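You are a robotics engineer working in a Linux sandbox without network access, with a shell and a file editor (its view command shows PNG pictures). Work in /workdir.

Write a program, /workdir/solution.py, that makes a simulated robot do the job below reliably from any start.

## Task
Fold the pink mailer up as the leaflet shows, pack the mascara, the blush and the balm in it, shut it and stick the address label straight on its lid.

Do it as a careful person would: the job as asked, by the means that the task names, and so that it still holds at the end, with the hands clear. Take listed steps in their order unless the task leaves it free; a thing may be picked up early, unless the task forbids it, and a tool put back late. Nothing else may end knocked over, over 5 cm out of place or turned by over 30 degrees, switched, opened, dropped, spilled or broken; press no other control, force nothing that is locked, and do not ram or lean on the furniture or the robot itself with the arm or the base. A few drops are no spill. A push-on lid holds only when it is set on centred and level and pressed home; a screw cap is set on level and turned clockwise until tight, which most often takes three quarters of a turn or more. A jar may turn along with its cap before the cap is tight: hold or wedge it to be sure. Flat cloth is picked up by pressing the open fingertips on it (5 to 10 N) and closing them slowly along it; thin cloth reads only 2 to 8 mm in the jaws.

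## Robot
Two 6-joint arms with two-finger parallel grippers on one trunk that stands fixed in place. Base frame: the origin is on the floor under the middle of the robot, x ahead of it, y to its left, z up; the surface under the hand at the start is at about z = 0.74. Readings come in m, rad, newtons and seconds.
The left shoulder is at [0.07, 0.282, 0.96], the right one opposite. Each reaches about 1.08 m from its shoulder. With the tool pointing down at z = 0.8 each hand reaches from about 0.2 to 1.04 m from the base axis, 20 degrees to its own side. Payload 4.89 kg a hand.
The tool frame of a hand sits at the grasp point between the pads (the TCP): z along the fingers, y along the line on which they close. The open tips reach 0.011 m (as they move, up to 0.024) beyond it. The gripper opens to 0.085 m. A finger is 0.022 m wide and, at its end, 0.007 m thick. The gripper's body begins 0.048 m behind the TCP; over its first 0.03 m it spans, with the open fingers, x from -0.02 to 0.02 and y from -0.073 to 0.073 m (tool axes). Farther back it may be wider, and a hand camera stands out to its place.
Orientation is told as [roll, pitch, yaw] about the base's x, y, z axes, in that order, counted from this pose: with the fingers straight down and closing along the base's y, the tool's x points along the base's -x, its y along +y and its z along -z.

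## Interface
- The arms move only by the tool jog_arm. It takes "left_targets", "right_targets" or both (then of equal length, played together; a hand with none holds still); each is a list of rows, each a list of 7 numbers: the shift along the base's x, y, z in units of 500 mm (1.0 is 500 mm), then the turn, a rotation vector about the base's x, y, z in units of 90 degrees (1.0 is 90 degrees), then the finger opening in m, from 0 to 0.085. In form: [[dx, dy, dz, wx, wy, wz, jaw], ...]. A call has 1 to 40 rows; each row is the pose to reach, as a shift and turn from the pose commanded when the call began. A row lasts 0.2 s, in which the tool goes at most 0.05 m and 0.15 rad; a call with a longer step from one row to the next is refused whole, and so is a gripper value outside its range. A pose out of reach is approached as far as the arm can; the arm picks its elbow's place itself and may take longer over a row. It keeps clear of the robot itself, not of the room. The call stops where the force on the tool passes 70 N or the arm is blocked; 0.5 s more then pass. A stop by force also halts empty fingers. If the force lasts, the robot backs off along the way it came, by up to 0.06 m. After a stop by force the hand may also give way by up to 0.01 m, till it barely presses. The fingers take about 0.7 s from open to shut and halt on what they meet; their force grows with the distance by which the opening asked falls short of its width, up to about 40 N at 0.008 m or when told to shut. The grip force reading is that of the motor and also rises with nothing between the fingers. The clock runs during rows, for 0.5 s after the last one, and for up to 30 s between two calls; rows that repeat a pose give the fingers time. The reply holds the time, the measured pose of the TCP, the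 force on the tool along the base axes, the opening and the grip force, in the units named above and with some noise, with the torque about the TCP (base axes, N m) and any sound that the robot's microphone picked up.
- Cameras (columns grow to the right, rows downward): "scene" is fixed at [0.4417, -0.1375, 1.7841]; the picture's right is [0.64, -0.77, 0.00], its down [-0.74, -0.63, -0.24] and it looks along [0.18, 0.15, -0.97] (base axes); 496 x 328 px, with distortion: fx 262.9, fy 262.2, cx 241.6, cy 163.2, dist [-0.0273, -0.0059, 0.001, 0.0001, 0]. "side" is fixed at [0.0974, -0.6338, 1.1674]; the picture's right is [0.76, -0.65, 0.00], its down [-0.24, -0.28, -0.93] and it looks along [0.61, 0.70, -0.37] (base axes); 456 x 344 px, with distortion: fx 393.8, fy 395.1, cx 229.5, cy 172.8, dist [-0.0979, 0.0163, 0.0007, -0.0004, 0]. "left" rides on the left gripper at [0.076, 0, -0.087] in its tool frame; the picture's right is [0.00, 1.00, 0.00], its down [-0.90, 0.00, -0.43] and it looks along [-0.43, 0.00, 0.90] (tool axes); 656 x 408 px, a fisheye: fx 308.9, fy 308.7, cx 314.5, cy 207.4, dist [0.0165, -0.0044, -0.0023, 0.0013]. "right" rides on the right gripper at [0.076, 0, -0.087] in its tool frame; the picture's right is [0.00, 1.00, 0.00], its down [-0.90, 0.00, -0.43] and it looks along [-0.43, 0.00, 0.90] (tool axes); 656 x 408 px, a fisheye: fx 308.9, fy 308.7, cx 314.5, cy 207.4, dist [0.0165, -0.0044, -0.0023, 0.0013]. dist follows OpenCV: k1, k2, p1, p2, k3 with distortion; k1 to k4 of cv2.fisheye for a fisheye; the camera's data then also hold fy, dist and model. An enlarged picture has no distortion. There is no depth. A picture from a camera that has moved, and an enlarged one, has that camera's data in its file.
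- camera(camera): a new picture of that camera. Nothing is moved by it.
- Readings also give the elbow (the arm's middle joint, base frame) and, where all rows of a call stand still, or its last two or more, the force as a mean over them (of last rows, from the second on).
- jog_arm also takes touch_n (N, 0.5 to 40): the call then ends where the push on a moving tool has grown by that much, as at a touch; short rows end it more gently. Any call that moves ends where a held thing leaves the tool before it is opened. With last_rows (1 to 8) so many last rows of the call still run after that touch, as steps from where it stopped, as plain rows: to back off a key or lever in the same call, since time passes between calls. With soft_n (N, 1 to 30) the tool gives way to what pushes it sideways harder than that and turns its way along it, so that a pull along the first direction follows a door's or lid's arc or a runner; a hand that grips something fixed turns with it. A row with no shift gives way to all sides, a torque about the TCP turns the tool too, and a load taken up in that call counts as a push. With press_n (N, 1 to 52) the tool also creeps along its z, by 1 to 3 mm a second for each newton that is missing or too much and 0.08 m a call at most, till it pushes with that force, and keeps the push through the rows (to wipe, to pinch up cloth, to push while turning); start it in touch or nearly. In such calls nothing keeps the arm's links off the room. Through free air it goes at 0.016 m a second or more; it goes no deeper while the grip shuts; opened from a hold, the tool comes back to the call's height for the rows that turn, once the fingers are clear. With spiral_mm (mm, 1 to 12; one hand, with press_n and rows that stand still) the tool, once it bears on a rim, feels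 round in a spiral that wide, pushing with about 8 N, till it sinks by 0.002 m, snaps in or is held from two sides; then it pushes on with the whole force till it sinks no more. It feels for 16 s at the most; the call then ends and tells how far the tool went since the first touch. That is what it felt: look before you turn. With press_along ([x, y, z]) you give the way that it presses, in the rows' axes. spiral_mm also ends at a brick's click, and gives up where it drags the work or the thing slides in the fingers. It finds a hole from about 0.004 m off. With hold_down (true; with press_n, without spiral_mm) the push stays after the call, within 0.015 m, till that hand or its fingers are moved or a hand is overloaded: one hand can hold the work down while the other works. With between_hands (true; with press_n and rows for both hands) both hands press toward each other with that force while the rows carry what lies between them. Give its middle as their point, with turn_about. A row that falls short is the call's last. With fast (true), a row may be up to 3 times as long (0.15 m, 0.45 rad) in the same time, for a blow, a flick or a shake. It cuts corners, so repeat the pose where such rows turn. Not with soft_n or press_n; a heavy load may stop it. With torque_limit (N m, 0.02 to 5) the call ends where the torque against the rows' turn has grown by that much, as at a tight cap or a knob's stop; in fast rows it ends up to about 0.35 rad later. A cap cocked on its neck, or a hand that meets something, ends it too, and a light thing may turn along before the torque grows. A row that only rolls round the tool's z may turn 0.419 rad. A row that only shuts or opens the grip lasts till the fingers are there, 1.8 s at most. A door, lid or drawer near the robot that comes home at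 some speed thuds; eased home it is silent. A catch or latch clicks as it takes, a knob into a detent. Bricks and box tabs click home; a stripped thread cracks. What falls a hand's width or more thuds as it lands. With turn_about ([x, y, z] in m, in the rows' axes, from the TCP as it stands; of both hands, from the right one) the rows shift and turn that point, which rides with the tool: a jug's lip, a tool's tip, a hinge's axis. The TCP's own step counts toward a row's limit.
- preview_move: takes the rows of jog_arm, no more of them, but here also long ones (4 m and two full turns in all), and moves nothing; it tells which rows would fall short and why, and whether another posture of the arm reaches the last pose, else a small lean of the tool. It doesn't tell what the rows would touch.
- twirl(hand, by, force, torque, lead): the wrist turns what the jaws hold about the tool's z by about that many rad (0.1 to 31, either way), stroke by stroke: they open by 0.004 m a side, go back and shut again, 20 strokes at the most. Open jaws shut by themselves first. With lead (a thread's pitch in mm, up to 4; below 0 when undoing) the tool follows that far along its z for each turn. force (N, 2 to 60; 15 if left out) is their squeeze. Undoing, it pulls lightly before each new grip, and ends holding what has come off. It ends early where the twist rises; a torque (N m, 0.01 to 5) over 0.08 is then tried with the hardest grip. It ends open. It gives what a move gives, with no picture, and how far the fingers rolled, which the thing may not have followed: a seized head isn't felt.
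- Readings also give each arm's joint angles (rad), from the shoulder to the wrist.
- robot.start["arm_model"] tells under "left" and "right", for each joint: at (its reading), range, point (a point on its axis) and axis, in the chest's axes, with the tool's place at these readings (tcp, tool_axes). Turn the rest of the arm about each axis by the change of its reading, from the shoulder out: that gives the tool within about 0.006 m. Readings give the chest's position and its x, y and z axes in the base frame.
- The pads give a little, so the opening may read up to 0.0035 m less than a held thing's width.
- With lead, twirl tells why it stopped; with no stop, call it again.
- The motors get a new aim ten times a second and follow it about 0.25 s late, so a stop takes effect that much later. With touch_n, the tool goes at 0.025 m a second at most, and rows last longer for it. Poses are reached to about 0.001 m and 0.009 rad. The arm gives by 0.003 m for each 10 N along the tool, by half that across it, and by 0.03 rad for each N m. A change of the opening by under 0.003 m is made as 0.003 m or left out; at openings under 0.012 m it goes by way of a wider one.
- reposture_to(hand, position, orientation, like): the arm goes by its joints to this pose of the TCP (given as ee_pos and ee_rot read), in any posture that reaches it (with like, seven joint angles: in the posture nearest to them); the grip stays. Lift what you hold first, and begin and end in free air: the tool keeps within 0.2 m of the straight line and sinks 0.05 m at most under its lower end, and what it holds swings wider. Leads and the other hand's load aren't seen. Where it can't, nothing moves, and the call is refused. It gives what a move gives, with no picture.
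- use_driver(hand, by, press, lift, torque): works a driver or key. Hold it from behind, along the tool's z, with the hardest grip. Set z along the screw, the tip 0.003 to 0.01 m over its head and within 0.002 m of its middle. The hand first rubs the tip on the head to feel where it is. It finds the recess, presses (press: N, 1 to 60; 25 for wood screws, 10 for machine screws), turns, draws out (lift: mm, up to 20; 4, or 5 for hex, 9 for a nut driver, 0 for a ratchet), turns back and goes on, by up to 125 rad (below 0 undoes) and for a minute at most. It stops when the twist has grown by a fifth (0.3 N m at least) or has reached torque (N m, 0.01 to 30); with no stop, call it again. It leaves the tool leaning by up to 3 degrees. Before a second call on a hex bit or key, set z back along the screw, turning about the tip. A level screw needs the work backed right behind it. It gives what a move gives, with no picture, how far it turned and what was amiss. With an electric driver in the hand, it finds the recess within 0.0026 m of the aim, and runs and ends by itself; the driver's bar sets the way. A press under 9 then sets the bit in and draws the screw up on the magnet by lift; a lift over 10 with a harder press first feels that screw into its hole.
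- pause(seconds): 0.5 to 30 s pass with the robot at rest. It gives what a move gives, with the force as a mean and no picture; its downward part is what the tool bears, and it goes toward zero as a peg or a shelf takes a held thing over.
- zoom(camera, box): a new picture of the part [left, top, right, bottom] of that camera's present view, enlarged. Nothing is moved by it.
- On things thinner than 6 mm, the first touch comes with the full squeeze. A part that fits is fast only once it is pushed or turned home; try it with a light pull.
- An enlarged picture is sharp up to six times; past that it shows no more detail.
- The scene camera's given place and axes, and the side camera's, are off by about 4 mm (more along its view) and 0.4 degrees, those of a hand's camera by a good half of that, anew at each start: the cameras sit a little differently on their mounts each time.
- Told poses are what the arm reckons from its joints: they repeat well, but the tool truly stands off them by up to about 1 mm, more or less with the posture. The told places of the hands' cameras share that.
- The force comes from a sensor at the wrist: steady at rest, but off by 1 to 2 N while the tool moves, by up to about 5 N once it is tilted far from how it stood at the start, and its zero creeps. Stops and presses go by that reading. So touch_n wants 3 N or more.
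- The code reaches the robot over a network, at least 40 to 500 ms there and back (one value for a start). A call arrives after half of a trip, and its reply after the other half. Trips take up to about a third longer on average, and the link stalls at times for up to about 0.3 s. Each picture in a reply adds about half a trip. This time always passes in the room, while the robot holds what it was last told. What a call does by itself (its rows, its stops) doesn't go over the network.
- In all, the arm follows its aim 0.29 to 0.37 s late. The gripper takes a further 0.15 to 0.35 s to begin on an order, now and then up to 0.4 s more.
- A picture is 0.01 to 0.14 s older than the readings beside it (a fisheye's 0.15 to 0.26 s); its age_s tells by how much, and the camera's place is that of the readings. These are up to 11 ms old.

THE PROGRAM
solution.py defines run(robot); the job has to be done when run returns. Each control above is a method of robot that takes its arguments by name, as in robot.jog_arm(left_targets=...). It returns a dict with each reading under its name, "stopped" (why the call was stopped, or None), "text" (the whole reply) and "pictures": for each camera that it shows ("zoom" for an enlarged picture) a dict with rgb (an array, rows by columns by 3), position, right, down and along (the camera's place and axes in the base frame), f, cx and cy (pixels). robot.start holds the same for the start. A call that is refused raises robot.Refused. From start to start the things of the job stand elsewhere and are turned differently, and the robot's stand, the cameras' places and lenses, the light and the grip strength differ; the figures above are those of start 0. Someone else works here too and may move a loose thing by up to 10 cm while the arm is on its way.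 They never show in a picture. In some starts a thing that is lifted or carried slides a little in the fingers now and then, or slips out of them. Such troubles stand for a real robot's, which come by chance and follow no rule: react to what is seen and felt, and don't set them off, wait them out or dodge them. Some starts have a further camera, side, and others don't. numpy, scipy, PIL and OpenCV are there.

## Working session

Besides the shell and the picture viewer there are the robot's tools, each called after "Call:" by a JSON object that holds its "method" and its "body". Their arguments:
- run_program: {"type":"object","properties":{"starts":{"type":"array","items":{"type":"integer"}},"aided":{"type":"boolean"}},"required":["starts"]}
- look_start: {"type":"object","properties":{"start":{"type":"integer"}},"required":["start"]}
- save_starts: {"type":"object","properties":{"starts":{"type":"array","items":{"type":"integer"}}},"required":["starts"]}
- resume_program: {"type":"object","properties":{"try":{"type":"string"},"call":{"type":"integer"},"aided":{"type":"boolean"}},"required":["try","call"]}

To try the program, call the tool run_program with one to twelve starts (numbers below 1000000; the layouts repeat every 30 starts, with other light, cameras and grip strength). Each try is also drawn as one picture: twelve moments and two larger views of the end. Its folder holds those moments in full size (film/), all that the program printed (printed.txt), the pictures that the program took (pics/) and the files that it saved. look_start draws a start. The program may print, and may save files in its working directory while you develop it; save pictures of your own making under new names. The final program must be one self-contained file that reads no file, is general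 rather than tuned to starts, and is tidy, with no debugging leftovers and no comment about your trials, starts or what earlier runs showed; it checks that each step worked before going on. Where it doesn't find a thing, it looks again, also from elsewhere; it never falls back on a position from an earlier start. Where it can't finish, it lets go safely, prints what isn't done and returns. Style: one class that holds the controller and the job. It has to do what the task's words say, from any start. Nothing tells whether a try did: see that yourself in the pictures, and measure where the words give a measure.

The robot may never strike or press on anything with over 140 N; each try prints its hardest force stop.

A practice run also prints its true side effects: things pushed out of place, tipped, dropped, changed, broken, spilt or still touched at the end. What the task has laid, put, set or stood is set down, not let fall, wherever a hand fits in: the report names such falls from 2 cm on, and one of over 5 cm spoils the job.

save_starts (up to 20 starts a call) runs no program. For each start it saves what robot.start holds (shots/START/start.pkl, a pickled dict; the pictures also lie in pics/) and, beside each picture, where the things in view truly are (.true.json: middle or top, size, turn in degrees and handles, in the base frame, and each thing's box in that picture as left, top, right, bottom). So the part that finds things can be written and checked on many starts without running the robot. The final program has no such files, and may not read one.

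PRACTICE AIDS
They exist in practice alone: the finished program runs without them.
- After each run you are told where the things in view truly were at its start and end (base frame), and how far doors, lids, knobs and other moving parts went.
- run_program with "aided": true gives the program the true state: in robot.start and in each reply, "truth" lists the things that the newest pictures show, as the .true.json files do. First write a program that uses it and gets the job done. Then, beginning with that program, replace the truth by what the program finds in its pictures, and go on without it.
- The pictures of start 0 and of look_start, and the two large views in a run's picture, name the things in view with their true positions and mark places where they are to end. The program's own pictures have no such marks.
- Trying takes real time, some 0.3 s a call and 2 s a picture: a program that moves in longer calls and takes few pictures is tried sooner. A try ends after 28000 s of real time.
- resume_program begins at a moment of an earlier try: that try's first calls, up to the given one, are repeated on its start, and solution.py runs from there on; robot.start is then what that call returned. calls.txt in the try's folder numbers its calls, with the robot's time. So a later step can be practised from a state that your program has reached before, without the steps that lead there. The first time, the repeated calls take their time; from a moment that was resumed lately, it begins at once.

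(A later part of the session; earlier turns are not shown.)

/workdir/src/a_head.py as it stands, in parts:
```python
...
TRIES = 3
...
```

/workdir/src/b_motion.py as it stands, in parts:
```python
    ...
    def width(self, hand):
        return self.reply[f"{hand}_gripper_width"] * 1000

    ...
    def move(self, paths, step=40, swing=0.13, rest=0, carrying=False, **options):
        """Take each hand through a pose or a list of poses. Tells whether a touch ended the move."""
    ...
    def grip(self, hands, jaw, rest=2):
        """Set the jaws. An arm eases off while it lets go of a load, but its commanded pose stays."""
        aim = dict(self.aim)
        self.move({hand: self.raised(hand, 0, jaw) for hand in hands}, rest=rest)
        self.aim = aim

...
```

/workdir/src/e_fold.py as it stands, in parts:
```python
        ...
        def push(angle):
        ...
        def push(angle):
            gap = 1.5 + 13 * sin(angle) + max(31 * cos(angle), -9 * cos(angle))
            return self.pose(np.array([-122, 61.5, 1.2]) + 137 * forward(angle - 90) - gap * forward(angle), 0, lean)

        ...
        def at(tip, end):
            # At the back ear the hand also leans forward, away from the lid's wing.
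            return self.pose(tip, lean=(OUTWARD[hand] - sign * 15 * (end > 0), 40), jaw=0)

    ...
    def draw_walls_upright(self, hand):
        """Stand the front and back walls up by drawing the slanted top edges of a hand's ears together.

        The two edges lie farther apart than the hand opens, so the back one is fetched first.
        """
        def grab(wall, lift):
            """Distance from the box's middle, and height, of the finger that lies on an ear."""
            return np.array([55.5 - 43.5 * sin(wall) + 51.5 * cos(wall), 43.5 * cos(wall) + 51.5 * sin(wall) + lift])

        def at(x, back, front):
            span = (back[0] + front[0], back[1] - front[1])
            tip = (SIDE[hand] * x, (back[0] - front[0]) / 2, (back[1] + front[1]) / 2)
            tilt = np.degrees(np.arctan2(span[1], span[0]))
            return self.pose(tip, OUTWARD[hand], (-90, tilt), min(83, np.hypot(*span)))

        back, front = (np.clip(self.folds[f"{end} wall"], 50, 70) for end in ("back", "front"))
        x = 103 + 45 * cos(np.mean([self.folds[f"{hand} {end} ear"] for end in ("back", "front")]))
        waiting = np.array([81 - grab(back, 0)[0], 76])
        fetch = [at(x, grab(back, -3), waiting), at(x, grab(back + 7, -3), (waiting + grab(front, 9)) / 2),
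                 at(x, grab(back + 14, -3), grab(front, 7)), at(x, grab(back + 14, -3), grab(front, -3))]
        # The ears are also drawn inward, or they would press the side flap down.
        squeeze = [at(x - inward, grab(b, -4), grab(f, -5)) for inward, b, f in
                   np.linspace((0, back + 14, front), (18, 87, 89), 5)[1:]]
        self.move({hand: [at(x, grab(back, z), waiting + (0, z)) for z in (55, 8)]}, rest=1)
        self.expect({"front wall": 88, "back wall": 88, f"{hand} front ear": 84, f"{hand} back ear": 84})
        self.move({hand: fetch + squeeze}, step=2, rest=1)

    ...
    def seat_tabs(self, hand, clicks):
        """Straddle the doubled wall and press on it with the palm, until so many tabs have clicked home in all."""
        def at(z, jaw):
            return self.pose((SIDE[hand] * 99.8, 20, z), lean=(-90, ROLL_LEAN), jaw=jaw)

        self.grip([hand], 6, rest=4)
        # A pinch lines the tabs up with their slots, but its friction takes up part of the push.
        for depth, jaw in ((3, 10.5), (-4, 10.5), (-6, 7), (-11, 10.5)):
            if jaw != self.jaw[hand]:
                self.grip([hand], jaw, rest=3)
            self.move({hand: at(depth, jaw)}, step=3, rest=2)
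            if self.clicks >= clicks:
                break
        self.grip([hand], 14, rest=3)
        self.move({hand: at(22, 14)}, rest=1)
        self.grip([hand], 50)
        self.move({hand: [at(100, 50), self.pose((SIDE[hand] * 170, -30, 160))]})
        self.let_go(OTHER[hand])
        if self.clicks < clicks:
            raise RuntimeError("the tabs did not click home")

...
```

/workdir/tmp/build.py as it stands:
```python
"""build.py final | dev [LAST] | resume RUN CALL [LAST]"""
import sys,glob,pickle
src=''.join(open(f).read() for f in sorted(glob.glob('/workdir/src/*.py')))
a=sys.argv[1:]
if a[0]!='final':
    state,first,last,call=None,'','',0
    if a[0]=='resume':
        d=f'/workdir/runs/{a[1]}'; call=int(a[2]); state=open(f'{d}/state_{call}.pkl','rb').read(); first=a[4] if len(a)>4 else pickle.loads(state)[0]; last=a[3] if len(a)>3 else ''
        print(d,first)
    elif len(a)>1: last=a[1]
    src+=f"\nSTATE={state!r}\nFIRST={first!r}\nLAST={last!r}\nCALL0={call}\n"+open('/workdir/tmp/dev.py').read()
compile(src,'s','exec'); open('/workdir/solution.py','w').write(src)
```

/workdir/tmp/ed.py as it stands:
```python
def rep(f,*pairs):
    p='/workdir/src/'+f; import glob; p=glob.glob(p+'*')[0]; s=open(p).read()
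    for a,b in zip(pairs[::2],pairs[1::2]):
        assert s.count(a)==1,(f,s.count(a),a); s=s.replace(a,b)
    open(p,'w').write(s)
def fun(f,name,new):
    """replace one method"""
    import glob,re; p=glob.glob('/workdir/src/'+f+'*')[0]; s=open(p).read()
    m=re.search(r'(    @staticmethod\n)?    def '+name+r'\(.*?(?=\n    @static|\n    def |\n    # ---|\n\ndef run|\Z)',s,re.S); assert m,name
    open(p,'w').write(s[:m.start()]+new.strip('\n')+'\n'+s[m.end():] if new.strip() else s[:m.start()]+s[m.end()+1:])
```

View /workdir/tmp/a.png

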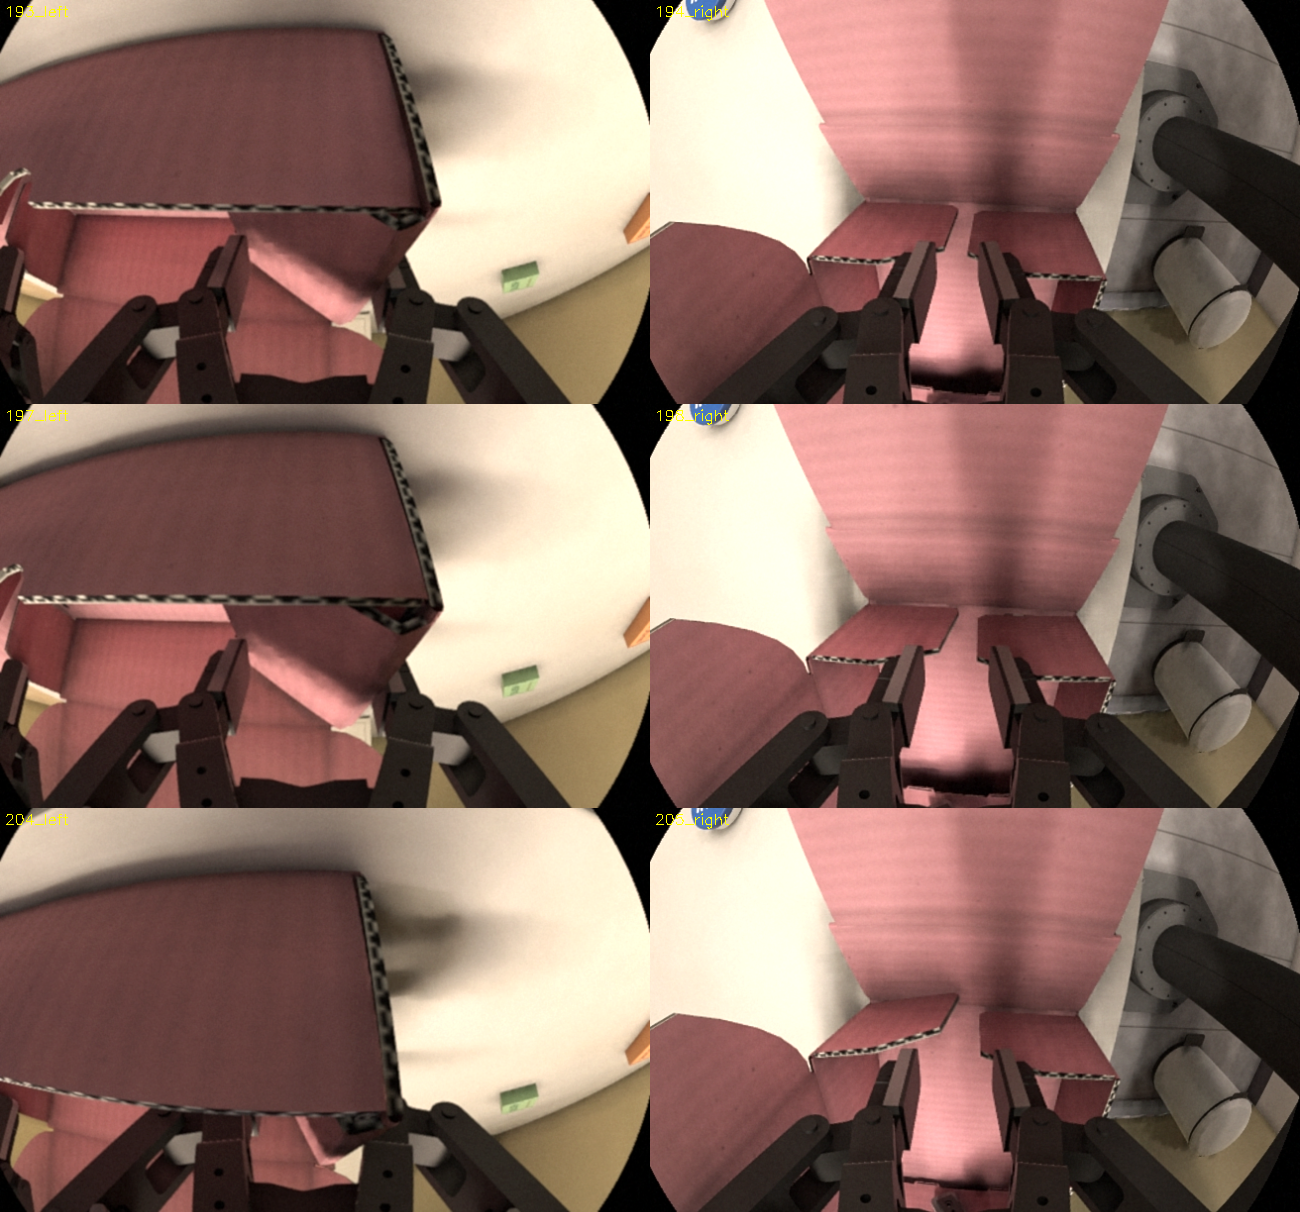

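```bash
cd /workdir && python3 - <<'E'
import sys; sys.path.insert(0,'tmp')
from ed import *
rep('e','(18, 87, 89), 5)','(18, 87, 85), 5)',
'''        self.grip([hand], 6, rest=4)
        # A pinch lines the tabs up with their slots, but its friction takes up part of the push.
        for depth, jaw in ((3, 10.5), (-4, 10.5), (-6, 7), (-11, 10.5)):
            if jaw != self.jaw[hand]:
                self.grip([hand], jaw, rest=3)
            self.move({hand: at(depth, jaw)}, step=3, rest=2)
''','''        for depth in (3, -4, -9, -13):
            # A pinch lines the tabs up with their slots; it is eased again, or its friction takes up the push.
            for _ in range(TRIES):
                self.grip([hand], 4, rest=4)
                lined_up = self.width(hand) < 10.5
                self.grip([hand], 10.5, rest=3)
                if lined_up:
                    break
            self.move({hand: at(depth, 10.5)}, step=3, rest=2)
''')
E
python3 tmp/build.py resume 069_start12 132 "lock the right"
```

```text
/workdir/runs/069_start12 lock the left side wall
```

Call:
{"method": "resume_program", "body": {"try": "069_start12", "call": 132, "aided": true}}

```text
start 12: the program ran to its end; ended at 484 s after 57 calls; force stops 0; side effects: none; picture: runs/072_start12/film.png
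truly, at the start (base frame, m): pink mailer middle [0.632, 0.118, 0.741], turned -83.0 degrees; mascara middle [0.597, 0.447, 0.749], turned -145.0 degrees; pink mailer inside top [0.636, 0.119, 0.743], turned -83.0 degrees; blush middle [0.753, 0.364, 0.748], turned -148.0 degrees; balm middle [0.639, -0.183, 0.748], turned -3.0 degrees; address label middle [0.618, -0.328, 0.815], turned -119.0 degrees; pink mailer right inner wall middle [0.657, -0.084, 0.741], turned to 0.0 degrees (shut 90.0, open 0.0); pink mailer right wall top middle [0.653, -0.05, 0.741], turned to 0.0 degrees (shut 90.0, open 0.0); pink mailer left inner wall middle [0.606, 0.321, 0.741], turned to 0.0 degrees (shut 90.0, open 0.0); pink mailer left back ear middle [0.707, 0.256, 0.741], turned to 0.0 degrees (shut 90.0, open 0.0); pink mailer right outer wall middle [0.648, -0.016, 0.741], turned to 0.0 degrees (shut 90.0, open 0.0); pink mailer left wall top middle [0.611, 0.287, 0.741], turned to 0.0 degrees (shut 90.0, open 0.0); pink mailer right front ear middle [0.557, -0.019, 0.741], turned to -0.0 degrees (shut 90.0, open 0.0); pink mailer left lid wing middle [0.801, 0.256, 0.741], turned to 0.0 degrees (shut 90.0, open 0.0); pink mailer left outer wall middle [0.615, 0.252, 0.741], turned to 0.0 degrees (shut 90.0, open 0.0); pink mailer right back ear middle [0.739, 0.003, 0.741], turned to 0.0 degrees (shut 90.0, open 0.0)
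truly, at the end (base frame, m): pink mailer middle [0.544, 0.031, 0.741], turned -89.0 degrees; mascara middle [0.597, 0.447, 0.749], turned -145.0 degrees; pink mailer inside top [0.548, 0.031, 0.743], turned -89.0 degrees; blush middle [0.753, 0.364, 0.748], turned -148.0 degrees; balm middle [0.709, -0.22, 0.748], turned -2.0 degrees; address label middle [0.618, -0.328, 0.815], turned -119.0 degrees; pink mailer tuck flap middle [0.61, 0.032, 0.952], turned to 1.3 degrees (shut 90.0, open 0.0); pink mailer left lid wing middle [0.601, 0.146, 0.866], turned to 16.7 degrees (shut 90.0, open 0.0); pink mailer right lid wing middle [0.609, -0.083, 0.865], turned to -0.2 degrees (shut 90.0, open 0.0); pink mailer lid middle [0.608, 0.032, 0.864], turned to -0.7 degrees (shut 90.0, open 0.0); pink mailer right wall top middle [0.545, -0.069, 0.805], turned to 89.0 degrees (shut 90.0, open 0.0); pink mailer left wall top middle [0.543, 0.132, 0.805], turned to 87.7 degrees (shut 90.0, open 0.0); pink mailer left back ear middle [0.578, 0.132, 0.772], turned to 89.5 degrees (shut 90.0, open 0.0); pink mailer right back ear middle [0.58, -0.068, 0.772], turned to 89.5 degrees (shut 90.0, open 0.0); pink mailer right inner wall middle [0.545, -0.065, 0.774], turned to 90.3 degrees (shut 90.0, open 0.0); pink mailer right outer wall middle [0.545, -0.072, 0.773], turned to 89.6 degrees (shut 90.0, open 0.0)
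truly, parts that move: pink mailer right inner wall turns from 90 (shut) to 0 (open) degrees: 0 at the start, 0 to 109.9 on the way, 90.3 at the end; pink mailer right wall top turns from 90 (shut) to 0 (open) degrees: 0 at the start, 0 to 99.7 on the way, 89 at the end; pink mailer left inner wall turns from 90 (shut) to 0 (open) degrees: 0 at the start, 0 to 110.1 on the way, 91.7 at the end; pink mailer left back ear turns from 90 (shut) to 0 (open) degrees: 0 at the start, 0 to 113.2 on the way, 89.5 at the end; pink mailer right outer wall turns from 90 (shut) to 0 (open) degrees: 0 at the start, 0 to 90.4 on the way, 89.6 at the end; pink mailer left wall top turns from 90 (shut) to 0 (open) degrees: 0 at the start, 0 to 95.6 on the way, 87.7 at the end; pink mailer right front ear turns from 90 (shut) to 0 (open) degrees: -0 at the start, -0 to 91.5 on the way, 89.5 at the end; pink mailer left lid wing turns from 90 (shut) to 0 (open) degrees: 0 at the start, 0 to 16.8 on the way, 16.7 at the end
calls 189 t=483 real 200s M544,31,-89 LLwing=17 LWtop=88 LIwall=92
```

```bash
cd /workdir && cat > tmp/lock.sh <<'E'
#!/bin/bash
grep -E "seat_tabs|lock_side:9[0-9]+ |draw_walls|look share" runs/$1/log.txt | sed -E 's/^([0-9]+) jog_arm t=[0-9]+ ([a-z]+)[^ ]+ /\1 \2 /; s/STOP.*\|/STOP |/; s/\| M[^ ]+//; s/(Fwall|Bwall|LLwing|ROwall)=[-0-9]+ ?//g' | cut -c1-${2:-150}
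E
chmod +x tmp/lock.sh; tmp/lock.sh 072_start12; python3 tmp/build.py resume 069_start9 167 "lock the right"
```

```text
## look share 0.94 at [467.3, 28.4, -90.5] err -0.7,-0.6,0.5 Fwall 59 Bwall 57 LFear 76 LBear 69/72 LLwing 16/17 LOwall 41 RFear 71 RBear 70/70 ROwall
## look share 0.96 at [543.3, 30.8, -90.1] err -0.7,-0.2,-0.1 Fwall 59/60 Bwall 57/57 LFear 76/74 LBear 69/72 LLwing 16/17 LOwall 39/38 RFear 70/71 RB
149 lock L[-92,20,87] F[-1,0,5] w64.8 g0 R[30,-4,7] F[1,-6,24] w0.0 g18  LFear=115 LBear=113 LOwall=102 LWtop=27 LIwall=32 RFear=71 RBear=70 
150 let L[-91,20,86] F[-1,-1,4] w64.8 g1 R[30,-5,42] F[0,-1,0] w0.0 g23  LFear=115 LBear=113 LOwall=102 LWtop=26 LIwall=34 RFear=71 RBear=70 
151 lock L[-91,20,85] F[-1,-1,4] w64.8 g1 R[30,-5,112] F[0,-1,0] w0.0 g22  LFear=114 LBear=113 LOwall=102 LWtop=26 LIwall=35 RFear=71 RBear=70 
152 draw L[-92,20,85] F[-1,-1,4] w64.3 g1 R[118,6,79] F[0,-1,0] w81.6 g0  LFear=114 LBear=113 LOwall=102 LWtop=26 LIwall=36 RFear=71 RBear=70 
153 draw R[100,-1,53] F[2,0,6] w33.5 g0  LWtop=39 LIwall=36 RBear=88 
154 lock L[-79,19,42] F[0,0,2] w52.8 g0 R[100,-1,53] F[1,0,5] w33.5 g0  LWtop=88 LIwall=36 
155 lock L[-91,19,20] F[4,-2,5] w27.2 g6 R[100,-1,53] F[1,0,5] w33.5 g0  LWtop=96 LIwall=64 RBear=84 
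156 lock L[-100,20,21] F[2,0,6] w13.6 g11 R[100,-1,53] F[-1,0,5] w33.2 g0  LWtop=70 LIwall=105 RFear=85 RBear=82 
157 grip L[-100,19,20] F[-2,-2,4] w9.2 g20 R[100,-1,53] F[0,0,5] w33.2 g0  LWtop=70 LIwall=110 RFear=85 RBear=82 
158 grip L[-100,19,20] F[1,0,-1] w10.4 g0 R[100,-1,53] F[0,0,6] w33.2 g0  LWtop=76 LIwall=103 RFear=85 RBear=82 
159 seat L[-100,20,12] F[-1,-2,21] w10.8 g1 R[100,-1,53] F[0,0,5] w33.2 g0heard: click, click  LWtop=88 LIwall=92 RFear=85 RBear=82 
160 grip L[-100,19,12] F[0,0,0] w14.4 g0 R[100,-1,53] F[1,0,5] w33.2 g0  LWtop=88 LIwall=92 RFear=85 RBear=82 
161 seat L[-100,20,22] F[1,-1,0] w14.4 g0 R[100,-1,53] F[1,0,5] w33.2 g0  LWtop=88 LIwall=92 RFear=85 RBear=82 
162 grip L[-100,18,25] F[1,-1,0] w50.4 g0 R[100,-1,53] F[0,0,5] w33.2 g0  LWtop=88 LIwall=92 RFear=85 RBear=82 
163 seat L[-170,-30,164] F[0,0,-1] w50.4 g0 R[100,-1,53] F[1,0,5] w33.2 g0  LWtop=88 LIwall=92 RFear=85 RBear=83 
164 let R[100,-1,95] F[0,0,-1] w31.6 g0  LWtop=88 LIwall=92 RFear=83 RBear=83 
## look share 0.90 at [544.6, 30.8, -89.9] err 0.6,-0.2,0.1 Fwall 88/89 Bwall 88/89 LLwing 17/17 RFear 83/83 RBear 84/83 ROwall 31/30
## look share 0.89 at [544.6, 30.8, -89.9] err 0.6,-0.2,0.1 Fwall 88/89 Bwall 88/89 LLwing 17/17 RFear 83/83 RBear 84/83 ROwall 31/30
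172 lock L[-30,-5,6] F[-1,-5,26] w0.0 g18 R[92,20,85] F[2,0,2] w64.8 g0  LWtop=88 LIwall=92 RFear=83 RWtop=63 RIwall=13
173 let L[-30,-6,42] F[0,-1,-1] w0.0 g22  LWtop=88 LIwall=92 RFear=83 RWtop=65 RIwall=12
174 lock L[-30,-5,112] F[0,-1,-1] w0.0 g22  LWtop=88 LIwall=92 RWtop=66 RIwall=11
175 lock R[79,20,42] F[0,0,3] w52.0 g1  LWtop=88 LIwall=92 RWtop=100 RIwall=29
176 lock R[90,20,21] F[-3,-1,9] w27.2 g8  LWtop=88 LIwall=92 RWtop=98 RIwall=62
177 lock R[99,19,21] F[1,0,6] w15.2 g14  LWtop=88 LIwall=92 RWtop=72 RIwall=101
178 grip R[99,19,21] F[-1,-2,6] w9.2 g16  LWtop=88 LIwall=92 RWtop=70 RIwall=110
179 grip R[99,19,20] F[1,-1,0] w10.4 g0  LWtop=88 LIwall=92 RWtop=77 RIwall=102
180 seat R[99,20,12] F[3,-2,22] w10.8 g1heard: click, click  LWtop=88 LIwall=92
181 grip R[99,19,12] F[1,0,1] w14.4 g0  LWtop=88 LIwall=92
182 seat R[99,20,22] F[1,-1,0] w14.4 g0  LWtop=88 LIwall=92
183 grip R[99,18,25] F[1,0,0] w50.4 g0  LWtop=88 LIwall=92
184 seat R[169,-31,164] F[0,0,0] w50.4 g0  LWtop=88 LIwall=92
185 let L[-30,-6,157] F[0,-1,0] w0.0 g22  LWtop=88 LIwall=92
## look share 0.89 at [544.6, 30.6, -89.3] err 0.6,-0.4,-0.3 Fwall 88/89 Bwall 89/88 LLwing 16/17
## look share 0.89 at [544.6, 30.6, -89.3] err 0.6,-0.4,-0.3 Fwall 88/89 Bwall 89/88 LLwing 16/17
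/workdir/runs/069_start9 lock the left side wall
```

Call:
{"method": "resume_program", "body": {"try": "069_start9", "call": 167, "aided": true}}

```text
start 9: the program ran to its end; ended at 516 s after 69 calls; force stops 1, the hardest at 70 N; side effects: none; picture: runs/073_start9/film.png
truly, at the start (base frame, m): pink mailer middle [0.518, 0.046, 0.741], turned -108.0 degrees; mascara middle [0.715, 0.202, 0.749], turned 91.0 degrees; pink mailer inside top [0.522, 0.044, 0.743], turned -108.0 degrees; blush middle [0.643, 0.374, 0.748], turned 132.0 degrees; balm middle [0.565, -0.385, 0.748], turned 175.0 degrees; address label middle [0.766, -0.331, 0.815], turned -99.0 degrees; pink mailer left inner wall middle [0.583, 0.239, 0.741], turned to 0.0 degrees (shut 90.0, open 0.0); pink mailer left wall top middle [0.572, 0.207, 0.741], turned to 0.0 degrees (shut 90.0, open 0.0); pink mailer left outer wall middle [0.561, 0.174, 0.741], turned to 0.0 degrees (shut 90.0, open 0.0); pink mailer left back ear middle [0.646, 0.137, 0.741], turned to 0.0 degrees (shut 90.0, open 0.0); pink mailer right back ear middle [0.565, -0.104, 0.741], turned to 0.0 degrees (shut 90.0, open 0.0); pink mailer right inner wall middle [0.454, -0.148, 0.741], turned to 0.0 degrees (shut 90.0, open 0.0); pink mailer right wall top middle [0.464, -0.116, 0.741], turned to 0.0 degrees (shut 90.0, open 0.0); pink mailer right outer wall middle [0.475, -0.083, 0.741], turned to 0.0 degrees (shut 90.0, open 0.0); pink mailer right lid wing middle [0.658, -0.123, 0.741], turned to 0.0 degrees (shut 90.0, open 0.0); pink mailer left front ear middle [0.472, 0.195, 0.741], turned to -0.0 degrees (shut 90.0, open 0.0)
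truly, at the end (base frame, m): pink mailer middle [0.491, 0.02, 0.741], turned -91.0 degrees; mascara middle [0.74, 0.279, 0.749], turned 91.0 degrees; pink mailer inside top [0.495, 0.02, 0.743], turned -91.0 degrees; blush middle [0.643, 0.374, 0.748], turned 132.0 degrees; balm middle [0.565, -0.385, 0.748], turned 175.0 degrees; address label middle [0.766, -0.331, 0.815], turned -99.0 degrees; pink mailer tuck flap middle [0.557, 0.019, 0.952], turned to 1.2 degrees (shut 90.0, open 0.0); pink mailer left lid wing middle [0.55, 0.134, 0.866], turned to 16.5 degrees (shut 90.0, open 0.0); pink mailer right lid wing middle [0.553, -0.096, 0.865], turned to -0.2 degrees (shut 90.0, open 0.0); pink mailer lid middle [0.555, 0.019, 0.864], turned to -0.9 degrees (shut 90.0, open 0.0); pink mailer left wall top middle [0.492, 0.12, 0.805], turned to 88.8 degrees (shut 90.0, open 0.0); pink mailer right wall top middle [0.489, -0.08, 0.805], turned to 89.2 degrees (shut 90.0, open 0.0); pink mailer left back ear middle [0.526, 0.12, 0.772], turned to 89.5 degrees (shut 90.0, open 0.0); pink mailer right back ear middle [0.524, -0.08, 0.772], turned to 89.5 degrees (shut 90.0, open 0.0); pink mailer left inner wall middle [0.492, 0.117, 0.774], turned to 90.5 degrees (shut 90.0, open 0.0); pink mailer left outer wall middle [0.492, 0.124, 0.773], turned to 89.6 degrees (shut 90.0, open 0.0)
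truly, parts that move: pink mailer left inner wall turns from 90 (shut) to 0 (open) degrees: 0 at the start, 0 to 109.9 on the way, 90.5 at the end; pink mailer left wall top turns from 90 (shut) to 0 (open) degrees: 0 at the start, -0.1 to 97.2 on the way, 88.8 at the end; pink mailer left outer wall turns from 90 (shut) to 0 (open) degrees: 0 at the start, 0 to 102.1 on the way, 89.6 at the end; pink mailer left back ear turns from 90 (shut) to 0 (open) degrees: 0 at the start, -0.8 to 140.1 on the way, 89.5 at the end; pink mailer right back ear turns from 90 (shut) to 0 (open) degrees: 0 at the start, -0.9 to 136.4 on the way, 89.5 at the end; pink mailer right inner wall turns from 90 (shut) to 0 (open) degrees: 0 at the start, 0 to 109.3 on the way, 90.1 at the end; pink mailer right wall top turns from 90 (shut) to 0 (open) degrees: 0 at the start, -0.1 to 99.7 on the way, 89.2 at the end; pink mailer right outer wall turns from 90 (shut) to 0 (open) degrees: 0 at the start, 0 to 90.4 on the way, 89.6 at the end
Could not lock the left side wall: stopped in row 11 (right hand): the force on the tool passed its limit at 70 N (the readings are from after the stop); the commanded pose is now the measured one
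calls 236 t=515 real 203s M491,20,-91 LLwing=16
```

```bash
cd /workdir && head -16 runs/073_start9/log.txt | cut -c1-330; tmp/lock.sh 073_start9 | grep -vE "^[0-9]+ (let|draw)" | head -14; grep -B4 -A2 "STOP.*force" runs/063_start3/log.txt | cut -c1-330; cat tmp/arm.py | head -60
```

```text
168 jog_arm t=367 view_mailer:505<look:523 L[-114,49,290] F[0,0,0] w84.7 g0 R[115,51,290] F[0,0,0] w85.3 g0 | M421,21,-91 LBear=72 LLwing=17 RBear=71
## look share 0.93 at [420.6, 21.7, -90.7] err -0.4,0.7,0.3 Fwall 58 Bwall 56 LFear 75 LBear 69/72 LLwing 16/17 LOwall 41 RFear 70 RBear 70/71 ROwall 41
## STEP lock the left side wall call 170
171 jog_arm t=371 make_way:284<slide:726 L[-239,77,303] F[0,0,0] w84.7 g0 R[240,82,303] F[0,0,0] w85.3 g0 | M421,21,-91 LBear=72 LLwing=17 LOwall=40 RBear=71
172 jog_arm t=373 slide:727<bring:744 L[-52,5,150] F[0,0,0] w0.0 g14 R[52,5,151] F[-1,-1,0] w0.0 g17 | M421,21,-91 LFear=73 LBear=72 LLwing=17 LOwall=40 RFear=71 RBear=71
173 jog_arm t=375 slide:728<bring:744 L[-52,5,10] F[0,0,0] w0.0 g13 R[52,5,10] F[-1,-1,0] w0.0 g16 | M421,21,-91 Fwall=59 Bwall=56 LFear=73 LBear=72 LLwing=17 LOwall=40 RFear=71 RBear=71 ROwall=40
174 jog_arm t=376 slide:729<bring:744 L[-52,5,4] F[0,-2,13] w0.0 g13 R[52,5,3] F[1,-4,12] w0.0 g16 | M421,21,-91 Fwall=59 Bwall=56 LFear=73 LBear=72 LLwing=17 LOwall=40 RFear=71 RBear=71 ROwall=40
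175 jog_arm t=379 slide:731<bring:744 L[-51,68,5] F[1,0,3] w0.0 g13 R[53,69,4] F[-4,-2,6] w2.0 g0 STOP stopped in row 11 (right hand): the force on the tool passed its limit at 70 N (the readings are from after th | M488,19,-91 Fwall=59 Bwall=56 LFear=73 LBear=72 LLwing=17 LOwall=38 RFear=71 RBear=70 ROwall=38
176 jog_arm t=381 back_off:294 L[-76,68,70] F[0,0,0] w0.0 g13 | M488,18,-90 Fwall=59 Bwall=56 LFear=73 LBear=72 LLwing=17 LOwall=38 RFear=71 RBear=70 ROwall=38
177 jog_arm t=383 back_off:294 R[78,69,69] F[-1,-1,0] w0.0 g0 | M488,18,-90 Fwall=59 Bwall=56 LFear=73 LBear=72 LLwing=17 LOwall=38 RFear=71 RBear=70 ROwall=38
178 jog_arm t=385 rise:278<back_off:298 L[-76,67,267] F[0,0,0] w0.0 g13 | M488,18,-90 Fwall=59 Bwall=56 LFear=73 LBear=72 LLwing=17 LOwall=38 RFear=71 RBear=70 ROwall=38
179 jog_arm t=386 rise:278<back_off:298 R[78,69,268] F[-1,0,0] w0.0 g0 | M488,18,-90 Fwall=59 Bwall=56 LFear=73 LBear=72 LLwing=17 LOwall=38 RFear=71 RBear=70 ROwall=38
180 jog_arm t=390 view_mailer:505<look:523 L[-115,48,290] F[0,0,0] w85.3 g0 R[115,52,291] F[0,0,0] w85.3 g0 | M488,18,-90 Fwall=59 Bwall=56 LFear=73 LBear=72 LLwing=17 LOwall=38 RFear=71 RBear=70 ROwall=38
## look share 0.08 at [420.2, 17.6, -88.8] err -67.8,-0.4,1.2 Fwall 58/59 Bwall 56/56 LFear 75/73 LBear 69/72 LLwing 16/17 LOwall 39/38 RFear 70/71 RBear 70/70 ROwall 39/38
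## look share 0.21 at [449.7, 12.7, -90.6] err -38.3,-5.3,-0.6 Fwall 96/59 Bwall 29/56 lid -11/-0 Tflap 11/1 LFear 91/73 LBear 2/72 LLwing 46/17 LOwall 79/38 LWtop 102/1 LIwall 52/1 RFear 70/71 RBear 5/70 RLwing 33/0 ROwall 21/38 RWtop 37/1 RIwall -3/1
183 jog_arm t=398 search:543<look:522 L[-312,275,330] F[0,0,0] w85.3 g0 R[348,284,331] F[0,0,0] w85.3 g0 | M488,18,-90 Fwall=59 Bwall=56 LFear=73 LBear=72 LLwing=17 LOwall=38 RFear=71 RBear=70 ROwall=38
## look share 0.93 at [420.6, 21.7, -90.7] err -0.4,0.7,0.3 Fwall 58 Bwall 56 LFear 75 LBear 69/72 LLwing 16/17 LOwall 41 RFear 70 RBear 70/71 ROwall 
## look share 0.08 at [420.2, 17.6, -88.8] err -67.8,-0.4,1.2 Fwall 58/59 Bwall 56/56 LFear 75/73 LBear 69/72 LLwing 16/17 LOwall 39/38 RFear 70/71 RB
## look share 0.21 at [449.7, 12.7, -90.6] err -38.3,-5.3,-0.6 Fwall 96/59 Bwall 29/56 lid -11/-0 Tflap 11/1 LFear 91/73 LBear 2/72 LLwing 46/17 LOwal
## look share 0.97 at [488.2, 18.1, -90.6] err 0.2,0.1,-0.6 Fwall 57/59 Bwall 57/56 LFear 74/73 LBear 70/72 LLwing 16/17 LOwall 39/38 RFear 70/71 RBea
193 lock L[-91,19,85] F[0,-1,5] w64.4 g0 R[30,-5,6] F[1,-7,25] w0.0 g10  LFear=115 LBear=113 LOwall=102 LWtop=21 LIwall=40 RFear=71 RBear=70 
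195 lock L[-91,20,84] F[0,-1,4] w64.4 g0 R[30,-5,111] F[-1,-1,0] w0.0 g16  LFear=114 LBear=112 LOwall=102 LWtop=21 LIwall=42 RFear=71 RBear=70 
198 lock L[-78,20,41] F[1,-2,2] w50.8 g0 R[101,0,52] F[0,0,6] w33.6 g0  LWtop=77 LIwall=49 RFear=92 RBear=92 
199 lock L[-90,19,19] F[5,-3,6] w27.5 g7 R[100,0,52] F[0,0,6] w33.1 g0  LWtop=97 LIwall=62 
200 lock L[-99,19,20] F[5,-3,4] w18.8 g13 R[100,0,53] F[-1,0,7] w33.1 g0  LWtop=78 LIwall=92 RFear=84 RBear=83 
201 grip L[-101,20,20] F[-2,-2,3] w9.3 g14 R[100,0,53] F[0,0,7] w33.1 g0  LWtop=70 LIwall=110 RFear=84 RBear=83 
202 grip L[-101,19,20] F[3,-2,0] w10.7 g1 R[100,0,53] F[0,0,7] w33.1 g0  LWtop=76 LIwall=103 RFear=84 RBear=83 
203 seat L[-100,19,12] F[-1,-2,22] w11.6 g2 R[100,0,53] F[0,0,7] w32.8 g0heard: click, click  RFear=84 RBear=83 
204 grip L[-101,19,12] F[1,-2,-1] w13.6 g0 R[100,0,53] F[0,0,7] w33.1 g0  RFear=84 RBear=83 
205 seat L[-99,19,22] F[1,-2,-1] w13.9 g0 R[100,0,53] F[0,0,7] w33.1 g0  RFear=84 RBear=83 
187 jog_arm t=452 make_way:279<slide:707 L[-240,79,303] F[0,0,0] w84.7 g0 R[240,78,303] F[1,0,0] w85.1 g0 | M420,20,-90 Fwall=61 Bwall=56 LFear=73 LBear=72 LLwing=17 LOwall=40 RFear=71 RBear=71 ROwall=40
188 jog_arm t=455 slide:708<bring:725 L[-52,4,150] F[1,0,1] w0.0 g32 R[52,5,150] F[1,-1,0] w0.0 g33 | M420,20,-90 Fwall=61 Bwall=56 LFear=73 LBear=72 LLwing=17 LOwall=40 RFear=71 RBear=71 ROwall=40
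189 jog_arm t=457 slide:709<bring:725 L[-52,4,10] F[1,0,2] w0.0 g31 R[53,4,10] F[1,-1,1] w0.0 g34 | M420,20,-90 Fwall=61 Bwall=56 LFear=73 LBear=72 LLwing=17 LOwall=40 RFear=71 RBear=71 ROwall=40
190 jog_arm t=458 slide:710<bring:725 L[-52,4,3] F[1,-3,13] w0.0 g32 R[53,5,3] F[2,-3,13] w0.0 g33 | M420,20,-90 Fwall=61 Bwall=56 LFear=73 LBear=72 LLwing=17 LOwall=40 RFear=71 RBear=71 ROwall=40
191 jog_arm t=460 slide:712<bring:725 L[-52,5,4] F[5,-2,7] w1.5 g0 R[52,5,4] F[0,-2,4] w0.0 g33 STOP stopped in row 2 (left hand): the force on the tool passed its limit at 70 N (the readings are from after the  | M422,20,-89 Fwall=61 Bwall=56 LFear=73 LBear=72 LLwing=17 LOwall=40 RFear=71 RBear=71 ROwall=40
192 jog_arm t=462 back_off:288 L[-52,4,4] F[2,-1,5] w0.0 g0 R[77,4,69] F[1,-1,0] w0.0 g33 | M422,21,-89 Fwall=61 Bwall=56 LFear=73 LBear=72 LLwing=17 LOwall=40 RFear=71 RBear=71 ROwall=40
193 jog_arm t=464 back_off:288 L[-76,4,69] F[2,0,1] w0.0 g0 | M422,21,-89 Fwall=61 Bwall=56 LFear=73 LBear=72 LLwing=17 LOwall=40 RFear=71 RBear=71 ROwall=40
--
219 jog_arm t=532 grip:254<seat_tabs:937 L[-100,20,20] F[1,0,2] w9.1 g15 R[100,1,51] F[0,0,7] w27.0 g0 | M493,20,-90 Fwall=60 Bwall=57 LLwing=17 LWtop=70 LIwall=110 RFear=84 RBear=84 ROwall=31
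220 jog_arm t=534 seat_tabs:939<lock_side:928 L[-100,20,15] F[-1,-1,15] w9.5 g15 R[100,1,51] F[0,0,7] w27.0 g0heard: click, click | M493,20,-90 Fwall=60 Bwall=57 LLwing=17 LWtop=80 LIwall=100 RFear=84 RBear=84 ROwall=31
221 jog_arm t=537 grip:254<seat_tabs:941 L[-100,19,15] F[1,-1,-1] w13.7 g0 R[100,2,51] F[0,0,7] w27.0 g0 | M493,20,-90 Fwall=60 Bwall=57 LLwing=17 LWtop=80 LIwall=99 RFear=84 RBear=84 ROwall=31
222 jog_arm t=538 seat_tabs:945<lock_side:928 L[-100,20,12] F[1,-1,-1] w13.7 g0 R[100,2,51] F[0,-1,7] w27.0 g0 | M493,20,-90 Fwall=60 Bwall=57 LLwing=17 LWtop=80 LIwall=99 RFear=84 RBear=84 ROwall=31
223 jog_arm t=540 seat_tabs:946<lock_side:928 L[-99,20,9] F[0,-1,1] w13.7 g0 STOP stopped in row 4 (left hand): the force on the tool changed by as much as was asked; the commanded pose now li | M493,20,-90 Fwall=60 Bwall=57 LLwing=17 LWtop=85 LIwall=94 RFear=84 RBear=84 ROwall=31
224 jog_arm t=542 seat_tabs:947<lock_side:928 L[-100,20,22] F[1,-1,-1] w13.7 g0 | M493,20,-90 Fwall=60 Bwall=57 LLwing=17 LWtop=85 LIwall=94 RFear=84 RBear=84 ROwall=31
225 jog_arm t=544 grip:254<seat_tabs:948 L[-100,18,25] F[1,-1,-1] w50.5 g0 R[100,1,52] F[1,0,3] w26.2 g0 | M493,20,-90 Fwall=60 Bwall=57 LLwing=17 LWtop=85 LIwall=94 RFear=84 RBear=84 ROwall=31
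--
241 jog_arm t=587 grip:254<seat_tabs:937 R[100,20,19] F[1,0,5] w9.1 g14 | M494,20,-90 LLwing=17 LWtop=85 LIwall=94 RWtop=70 RIwall=110
242 jog_arm t=589 seat_tabs:939<lock_side:928 R[100,21,14] F[2,0,16] w9.5 g14heard: click, click | M494,20,-90 LLwing=17 LWtop=85 LIwall=94 RWtop=80 RIwall=100
243 jog_arm t=591 grip:254<seat_tabs:941 R[100,21,14] F[0,0,1] w13.7 g0 | M494,20,-90 LLwing=17 LWtop=85 LIwall=94 RWtop=80 RIwall=99
244 jog_arm t=593 seat_tabs:945<lock_side:928 R[99,19,12] F[1,0,1] w13.7 g0 | M494,20,-90 LLwing=17 LWtop=85 LIwall=94 RWtop=80 RIwall=99
245 jog_arm t=595 seat_tabs:946<lock_side:928 R[99,21,9] F[1,0,4] w13.7 g0 STOP stopped in row 4 (right hand): the force on the tool changed by as much as was asked; the commanded pose now l | M494,19,-90 LLwing=17 LWtop=85 LIwall=94 RWtop=86 RIwall=94
246 jog_arm t=596 seat_tabs:947<lock_side:928 R[100,19,22] F[0,0,1] w13.7 g0 | M494,19,-90 LLwing=17 LWtop=85 LIwall=94 RWtop=86 RIwall=94
247 jog_arm t=598 grip:254<seat_tabs:948 R[100,18,24] F[0,0,1] w50.5 g0 | M494,19,-90 LLwing=17 LWtop=85 LIwall=94 RWtop=86 RIwall=94
--
273 jog_arm t=659 grasp:661<pack:1002 L[-315,-155,7] F[0,0,0] w68.0 g0 | M638,20,-90 lid=-24 Tflap=66 LLwing=17 LWtop=84 LIwall=95 RWtop=86 RIwall=94
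274 jog_arm t=660 grasp:663<pack:1002 L[-315,-155,7] F[0,0,1] w43.7 g6 | M638,20,-90 lid=-24 Tflap=66 LLwing=17 LWtop=84 LIwall=95 RWtop=86 RIwall=94
## measure blush [-0.9  0.5  1.6] 0.59
276 jog_arm t=666 pack:1010 L[-4,9,39] F[0,0,0] w43.7 g6 | M638,20,-90 lid=-24 Tflap=66 LLwing=17 LWtop=84 LIwall=95 RWtop=86 RIwall=94
277 jog_arm t=668 set_down:673<pack:1011 L[-4,9,15] F[0,0,0] w43.7 g6 STOP stopped in row 3 (left hand): the force on the tool changed by as much as was asked; the commanded pose now li | M638,20,-90 lid=-24 Tflap=66 LLwing=17 LWtop=84 LIwall=95 RWtop=86 RIwall=94
278 jog_arm t=670 grip:254<set_down:674 L[-4,9,16] F[0,0,0] w49.0 g0 | M638,20,-90 lid=-24 Tflap=66 LLwing=17 LWtop=84 LIwall=95 RWtop=86 RIwall=94
279 jog_arm t=673 pack:1013 L[-190,-40,151] F[0,0,0] w49.0 g0 | M638,20,-90 lid=-24 Tflap=66 LLwing=17 LWtop=84 LIwall=95 RWtop=86 RIwall=94
--
316 jog_arm t=746 grasp:660<pack:1002 R[303,-122,27] F[0,-1,0] w68.0 g0 | M638,19,-90 lid=-24 Tflap=66 LLwing=17 LWtop=84 LIwall=95 RWtop=86 RIwall=94
317 jog_arm t=748 grasp:661<pack:1002 R[303,-122,6] F[1,-1,0] w68.0 g0 | M638,19,-90 lid=-24 Tflap=66 LLwing=17 LWtop=84 LIwall=95 RWtop=86 RIwall=94
318 jog_arm t=749 grasp:663<pack:1002 R[303,-122,7] F[1,0,0] w44.1 g21 | M638,19,-90 lid=-24 Tflap=66 LLwing=17 LWtop=84 LIwall=95 RWtop=86 RIwall=94
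319 jog_arm t=753 pack:1010 R[54,-15,40] F[1,0,1] w44.1 g21 | M638,19,-90 lid=-24 Tflap=66 LLwing=17 LWtop=84 LIwall=95 RWtop=86 RIwall=94
320 jog_arm t=755 set_down:673<pack:1011 R[54,-15,22] F[0,0,1] w44.1 g21 STOP stopped in row 3 (right hand): the force on the tool changed by as much as was asked; the commanded pose now l | M638,19,-90 lid=-24 Tflap=66 LLwing=17 LWtop=84 LIwall=95 RWtop=86 RIwall=94
321 jog_arm t=757 grip:254<set_down:674 R[54,-15,22] F[1,0,0] w49.8 g0 | M638,19,-90 lid=-24 Tflap=66 LLwing=17 LWtop=84 LIwall=95 RWtop=86 RIwall=94
322 jog_arm t=759 pack:1013 R[190,-40,150] F[0,0,0] w49.8 g0 | M638,19,-90 lid=-24 Tflap=66 LLwing=17 LWtop=84 LIwall=95 RWtop=86 RIwall=94
--
353 jog_arm t=831 stick_label:1085 R[308,112,150] F[1,-1,1] w0.4 g36 | M637,18,-90 LWtop=84 LIwall=95 RWtop=86 RIwall=94
356 jog_arm t=836 stick_label:1087 L[-149,20,110] F[3,0,2] w0.0 g28 R[0,-22,118] F[1,-1,2] w0.4 g36 | M637,18,-90 LWtop=84 LIwall=95 RWtop=86 RIwall=94
359 jog_arm t=839 stick_label:1089 L[-150,20,110] F[3,0,3] w0.0 g27 R[0,-34,76] F[2,-1,2] w0.4 g35 | M636,18,-90 LWtop=84 LIwall=95 RWtop=86 RIwall=94
362 jog_arm t=842 stick_label:1091 L[0,35,74] F[2,1,2] w0.0 g27 | M636,18,-90 LWtop=84 LIwall=95 RWtop=86 RIwall=94
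363 jog_arm t=844 stick_label:1092 L[0,36,70] F[2,1,4] w0.0 g27 STOP stopped in row 4 (left hand): the force on the tool changed by as much as was asked; the commanded pose now li | M636,18,-90 LWtop=84 LIwall=95 RWtop=86 RIwall=94
364 jog_arm t=845 stick_label:1093 L[0,35,70] F[2,0,4] w0.0 g27 R[-1,-31,81] F[1,-2,2] w12.9 g0 | M636,18,-91 LWtop=84 LIwall=95 RWtop=86 RIwall=94
365 jog_arm t=847 stick_label:1094 L[0,35,70] F[2,0,4] w0.0 g27 R[0,-60,81] F[0,-1,2] w12.9 g0 | M636,18,-91 LWtop=84 LIwall=95 RWtop=86 RIwall=94
--
## STEP press the label on call 371
372 jog_arm t=863 make_way:279<smooth_label:1108 L[-241,-3,303] F[0,0,0] w85.1 g0 R[237,4,303] F[1,-1,1] w85.1 g0 | M636,18,-91 LWtop=84 LIwall=95 RWtop=86 RIwall=94
373 jog_arm t=865 smooth_label:1109 L[0,0,150] F[0,0,0] w0.0 g31 | M636,18,-91 LWtop=84 LIwall=95 RWtop=86 RIwall=94
374 jog_arm t=867 smooth_label:1111 L[0,1,72] F[0,1,0] w0.0 g31 | M636,18,-91 LWtop=84 LIwall=95 RWtop=86 RIwall=94
375 jog_arm t=869 smooth_label:1112 L[0,0,64] F[1,1,1] w0.0 g33 STOP stopped in row 5 (left hand): the force on the tool changed by as much as was asked; the commanded pose now li | M636,18,-91 Tflap=88 LWtop=84 LIwall=95 RWtop=86 RIwall=94
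376 jog_arm t=870 smooth_label:1113 L[0,0,80] F[0,0,0] w0.0 g31 | M636,18,-91 Tflap=88 LWtop=84 LIwall=95 RWtop=86 RIwall=94
377 jog_arm t=871 smooth_label:1111 L[-33,33,72] F[0,0,0] w0.0 g31 | M636,18,-91 Tflap=88 LWtop=84 LIwall=95 RWtop=86 RIwall=94
378 jog_arm t=873 smooth_label:1112 L[-33,33,66] F[0,0,2] w0.0 g33 STOP stopped in row 4 (left hand): the force on the tool changed by as much as was asked; the commanded pose now li | M636,18,-91 Tflap=88 LWtop=84 LIwall=95 RWtop=86 RIwall=94
379 jog_arm t=874 smooth_label:1113 L[-33,33,80] F[0,0,0] w0.0 g32 | M636,18,-91 Tflap=88 LWtop=84 LIwall=95 RWtop=86 RIwall=94
380 jog_arm t=876 smooth_label:1111 L[33,32,71] F[0,0,0] w0.0 g31 | M636,18,-91 Tflap=88 LWtop=84 LIwall=95 RWtop=86 RIwall=94
381 jog_arm t=877 smooth_label:1112 L[33,33,66] F[1,0,2] w0.0 g33 STOP stopped in row 4 (left hand): the force on the tool changed by as much as was asked; the commanded pose now li | M636,18,-91 Tflap=88 LWtop=84 LIwall=95 RWtop=86 RIwall=94
382 jog_arm t=878 smooth_label:1113 L[33,32,79] F[0,0,0] w0.0 g32 | M636,18,-91 Tflap=88 LWtop=84 LIwall=95 RWtop=86 RIwall=94
383 jog_arm t=880 smooth_label:1111 L[33,-33,72] F[1,0,0] w0.0 g31 | M636,18,-91 Tflap=88 LWtop=84 LIwall=95 RWtop=86 RIwall=94
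384 jog_arm t=882 smooth_label:1112 L[33,-33,64] F[0,0,1] w0.0 g33 STOP stopped in row 5 (left hand): the force on the tool changed by as much as was asked; the commanded pose now li | M636,18,-91 Tflap=88 LWtop=84 LIwall=95 RWtop=86 RIwall=94
385 jog_arm t=883 smooth_label:1113 L[33,-33,79] F[1,0,0] w0.0 g31 | M636,18,-91 Tflap=88 LWtop=84 LIwall=95 RWtop=86 RIwall=94
386 jog_arm t=884 smooth_label:1111 L[0,-33,72] F[1,0,0] w0.0 g32 | M636,18,-91 Tflap=88 LWtop=84 LIwall=95 RWtop=86 RIwall=94
387 jog_arm t=886 smooth_label:1112 L[0,-33,63] F[0,0,2] w0.0 g33 STOP stopped in row 5 (left hand): the force on the tool changed by as much as was asked; the commanded pose now li | M636,18,-91 Tflap=88 LWtop=84 LIwall=95 RWtop=86 RIwall=94
388 jog_arm t=887 smooth_label:1113 L[0,-33,80] F[1,0,0] w0.0 g31 | M636,18,-91 Tflap=88 LWtop=84 LIwall=95 RWtop=86 RIwall=94
389 jog_arm t=888 smooth_label:1111 L[-33,-33,71] F[1,1,0] w0.0 g31 | M636,18,-91 Tflap=88 LWtop=84 LIwall=95 RWtop=86 RIwall=94
390 jog_arm t=890 smooth_label:1112 L[-33,-33,63] F[0,0,1] w0.0 g33 STOP stopped in row 4 (left hand): the force on the tool changed by as much as was asked; the commanded pose now li | M636,18,-91 Tflap=88 LWtop=84 LIwall=95 RWtop=86 RIwall=94
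391 jog_arm t=891 smooth_label:1113 L[-33,-32,80] F[0,0,0] w0.0 g31 | M636,18,-91 Tflap=88 LWtop=84 LIwall=95 RWtop=86 RIwall=94
392 jog_arm t=893 back_off:288 L[-33,-33,150] F[0,0,0] w0.0 g31 | M636,18,-91 Tflap=88 LWtop=84 LIwall=95 RWtop=86 RIwall=94
import pickle,numpy as np
from scipy.spatial.transform import Rotation as Rot
from scipy.optimize import least_squares
S=pickle.load(open('/workdir/shots/0/start.pkl','rb'))
def fk(h,q):
    m=S['arm_model'][h]; R=np.eye(3); t=np.array(S['chest position']); pts=[]; axs=[]
    for i in range(7):
        p=np.array(m['point'][i]); a=np.array(m['axis'][i]); pts.append(R@p+t); axs.append(R@a)
        Q=Rot.from_rotvec(a*(q[i]-m['at'][i])).as_matrix(); t=t+R@(p-Q@p); R=R@Q
    return R@np.array(m['tcp'])+t,R@np.array(m['tool_axes']).T,np.array(pts),np.array(axs)
IDX=[0,1,3,4,5,6]
def ik(h,p,R,q0=None):
    m=S['arm_model'][h]; q=np.array(m['at'] if q0 is None else q0,float); rg=np.array(m['range'])[IDX]
    def res(x):
        q[IDX]=x; P,Q,_,_=fk(h,q); return np.r_[(P-p)*5,Rot.from_matrix(Q@R.T).as_rotvec()]
    r=least_squares(res,np.clip(q[IDX],rg[:,0]+1e-3,rg[:,1]-1e-3),bounds=(rg[:,0],rg[:,1])); q[IDX]=r.x
    return q,np.linalg.norm(r.fun)
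if __name__=='__main__':
    np.set_printoptions(precision=3,suppress=True)
    for h,q in(('left',[0.45, 1.007, 0.0, 2.066, 4.398, 2.103, 0.253]),('right',[0.67, 1.025, 0.0, 1.827, 4.121, 2.318, 0.298])):
        p,R,pts,axs=fk(h,q); print(h,p,np.degrees(np.arccos(-R[2,2]))); print(pts[3:])
```

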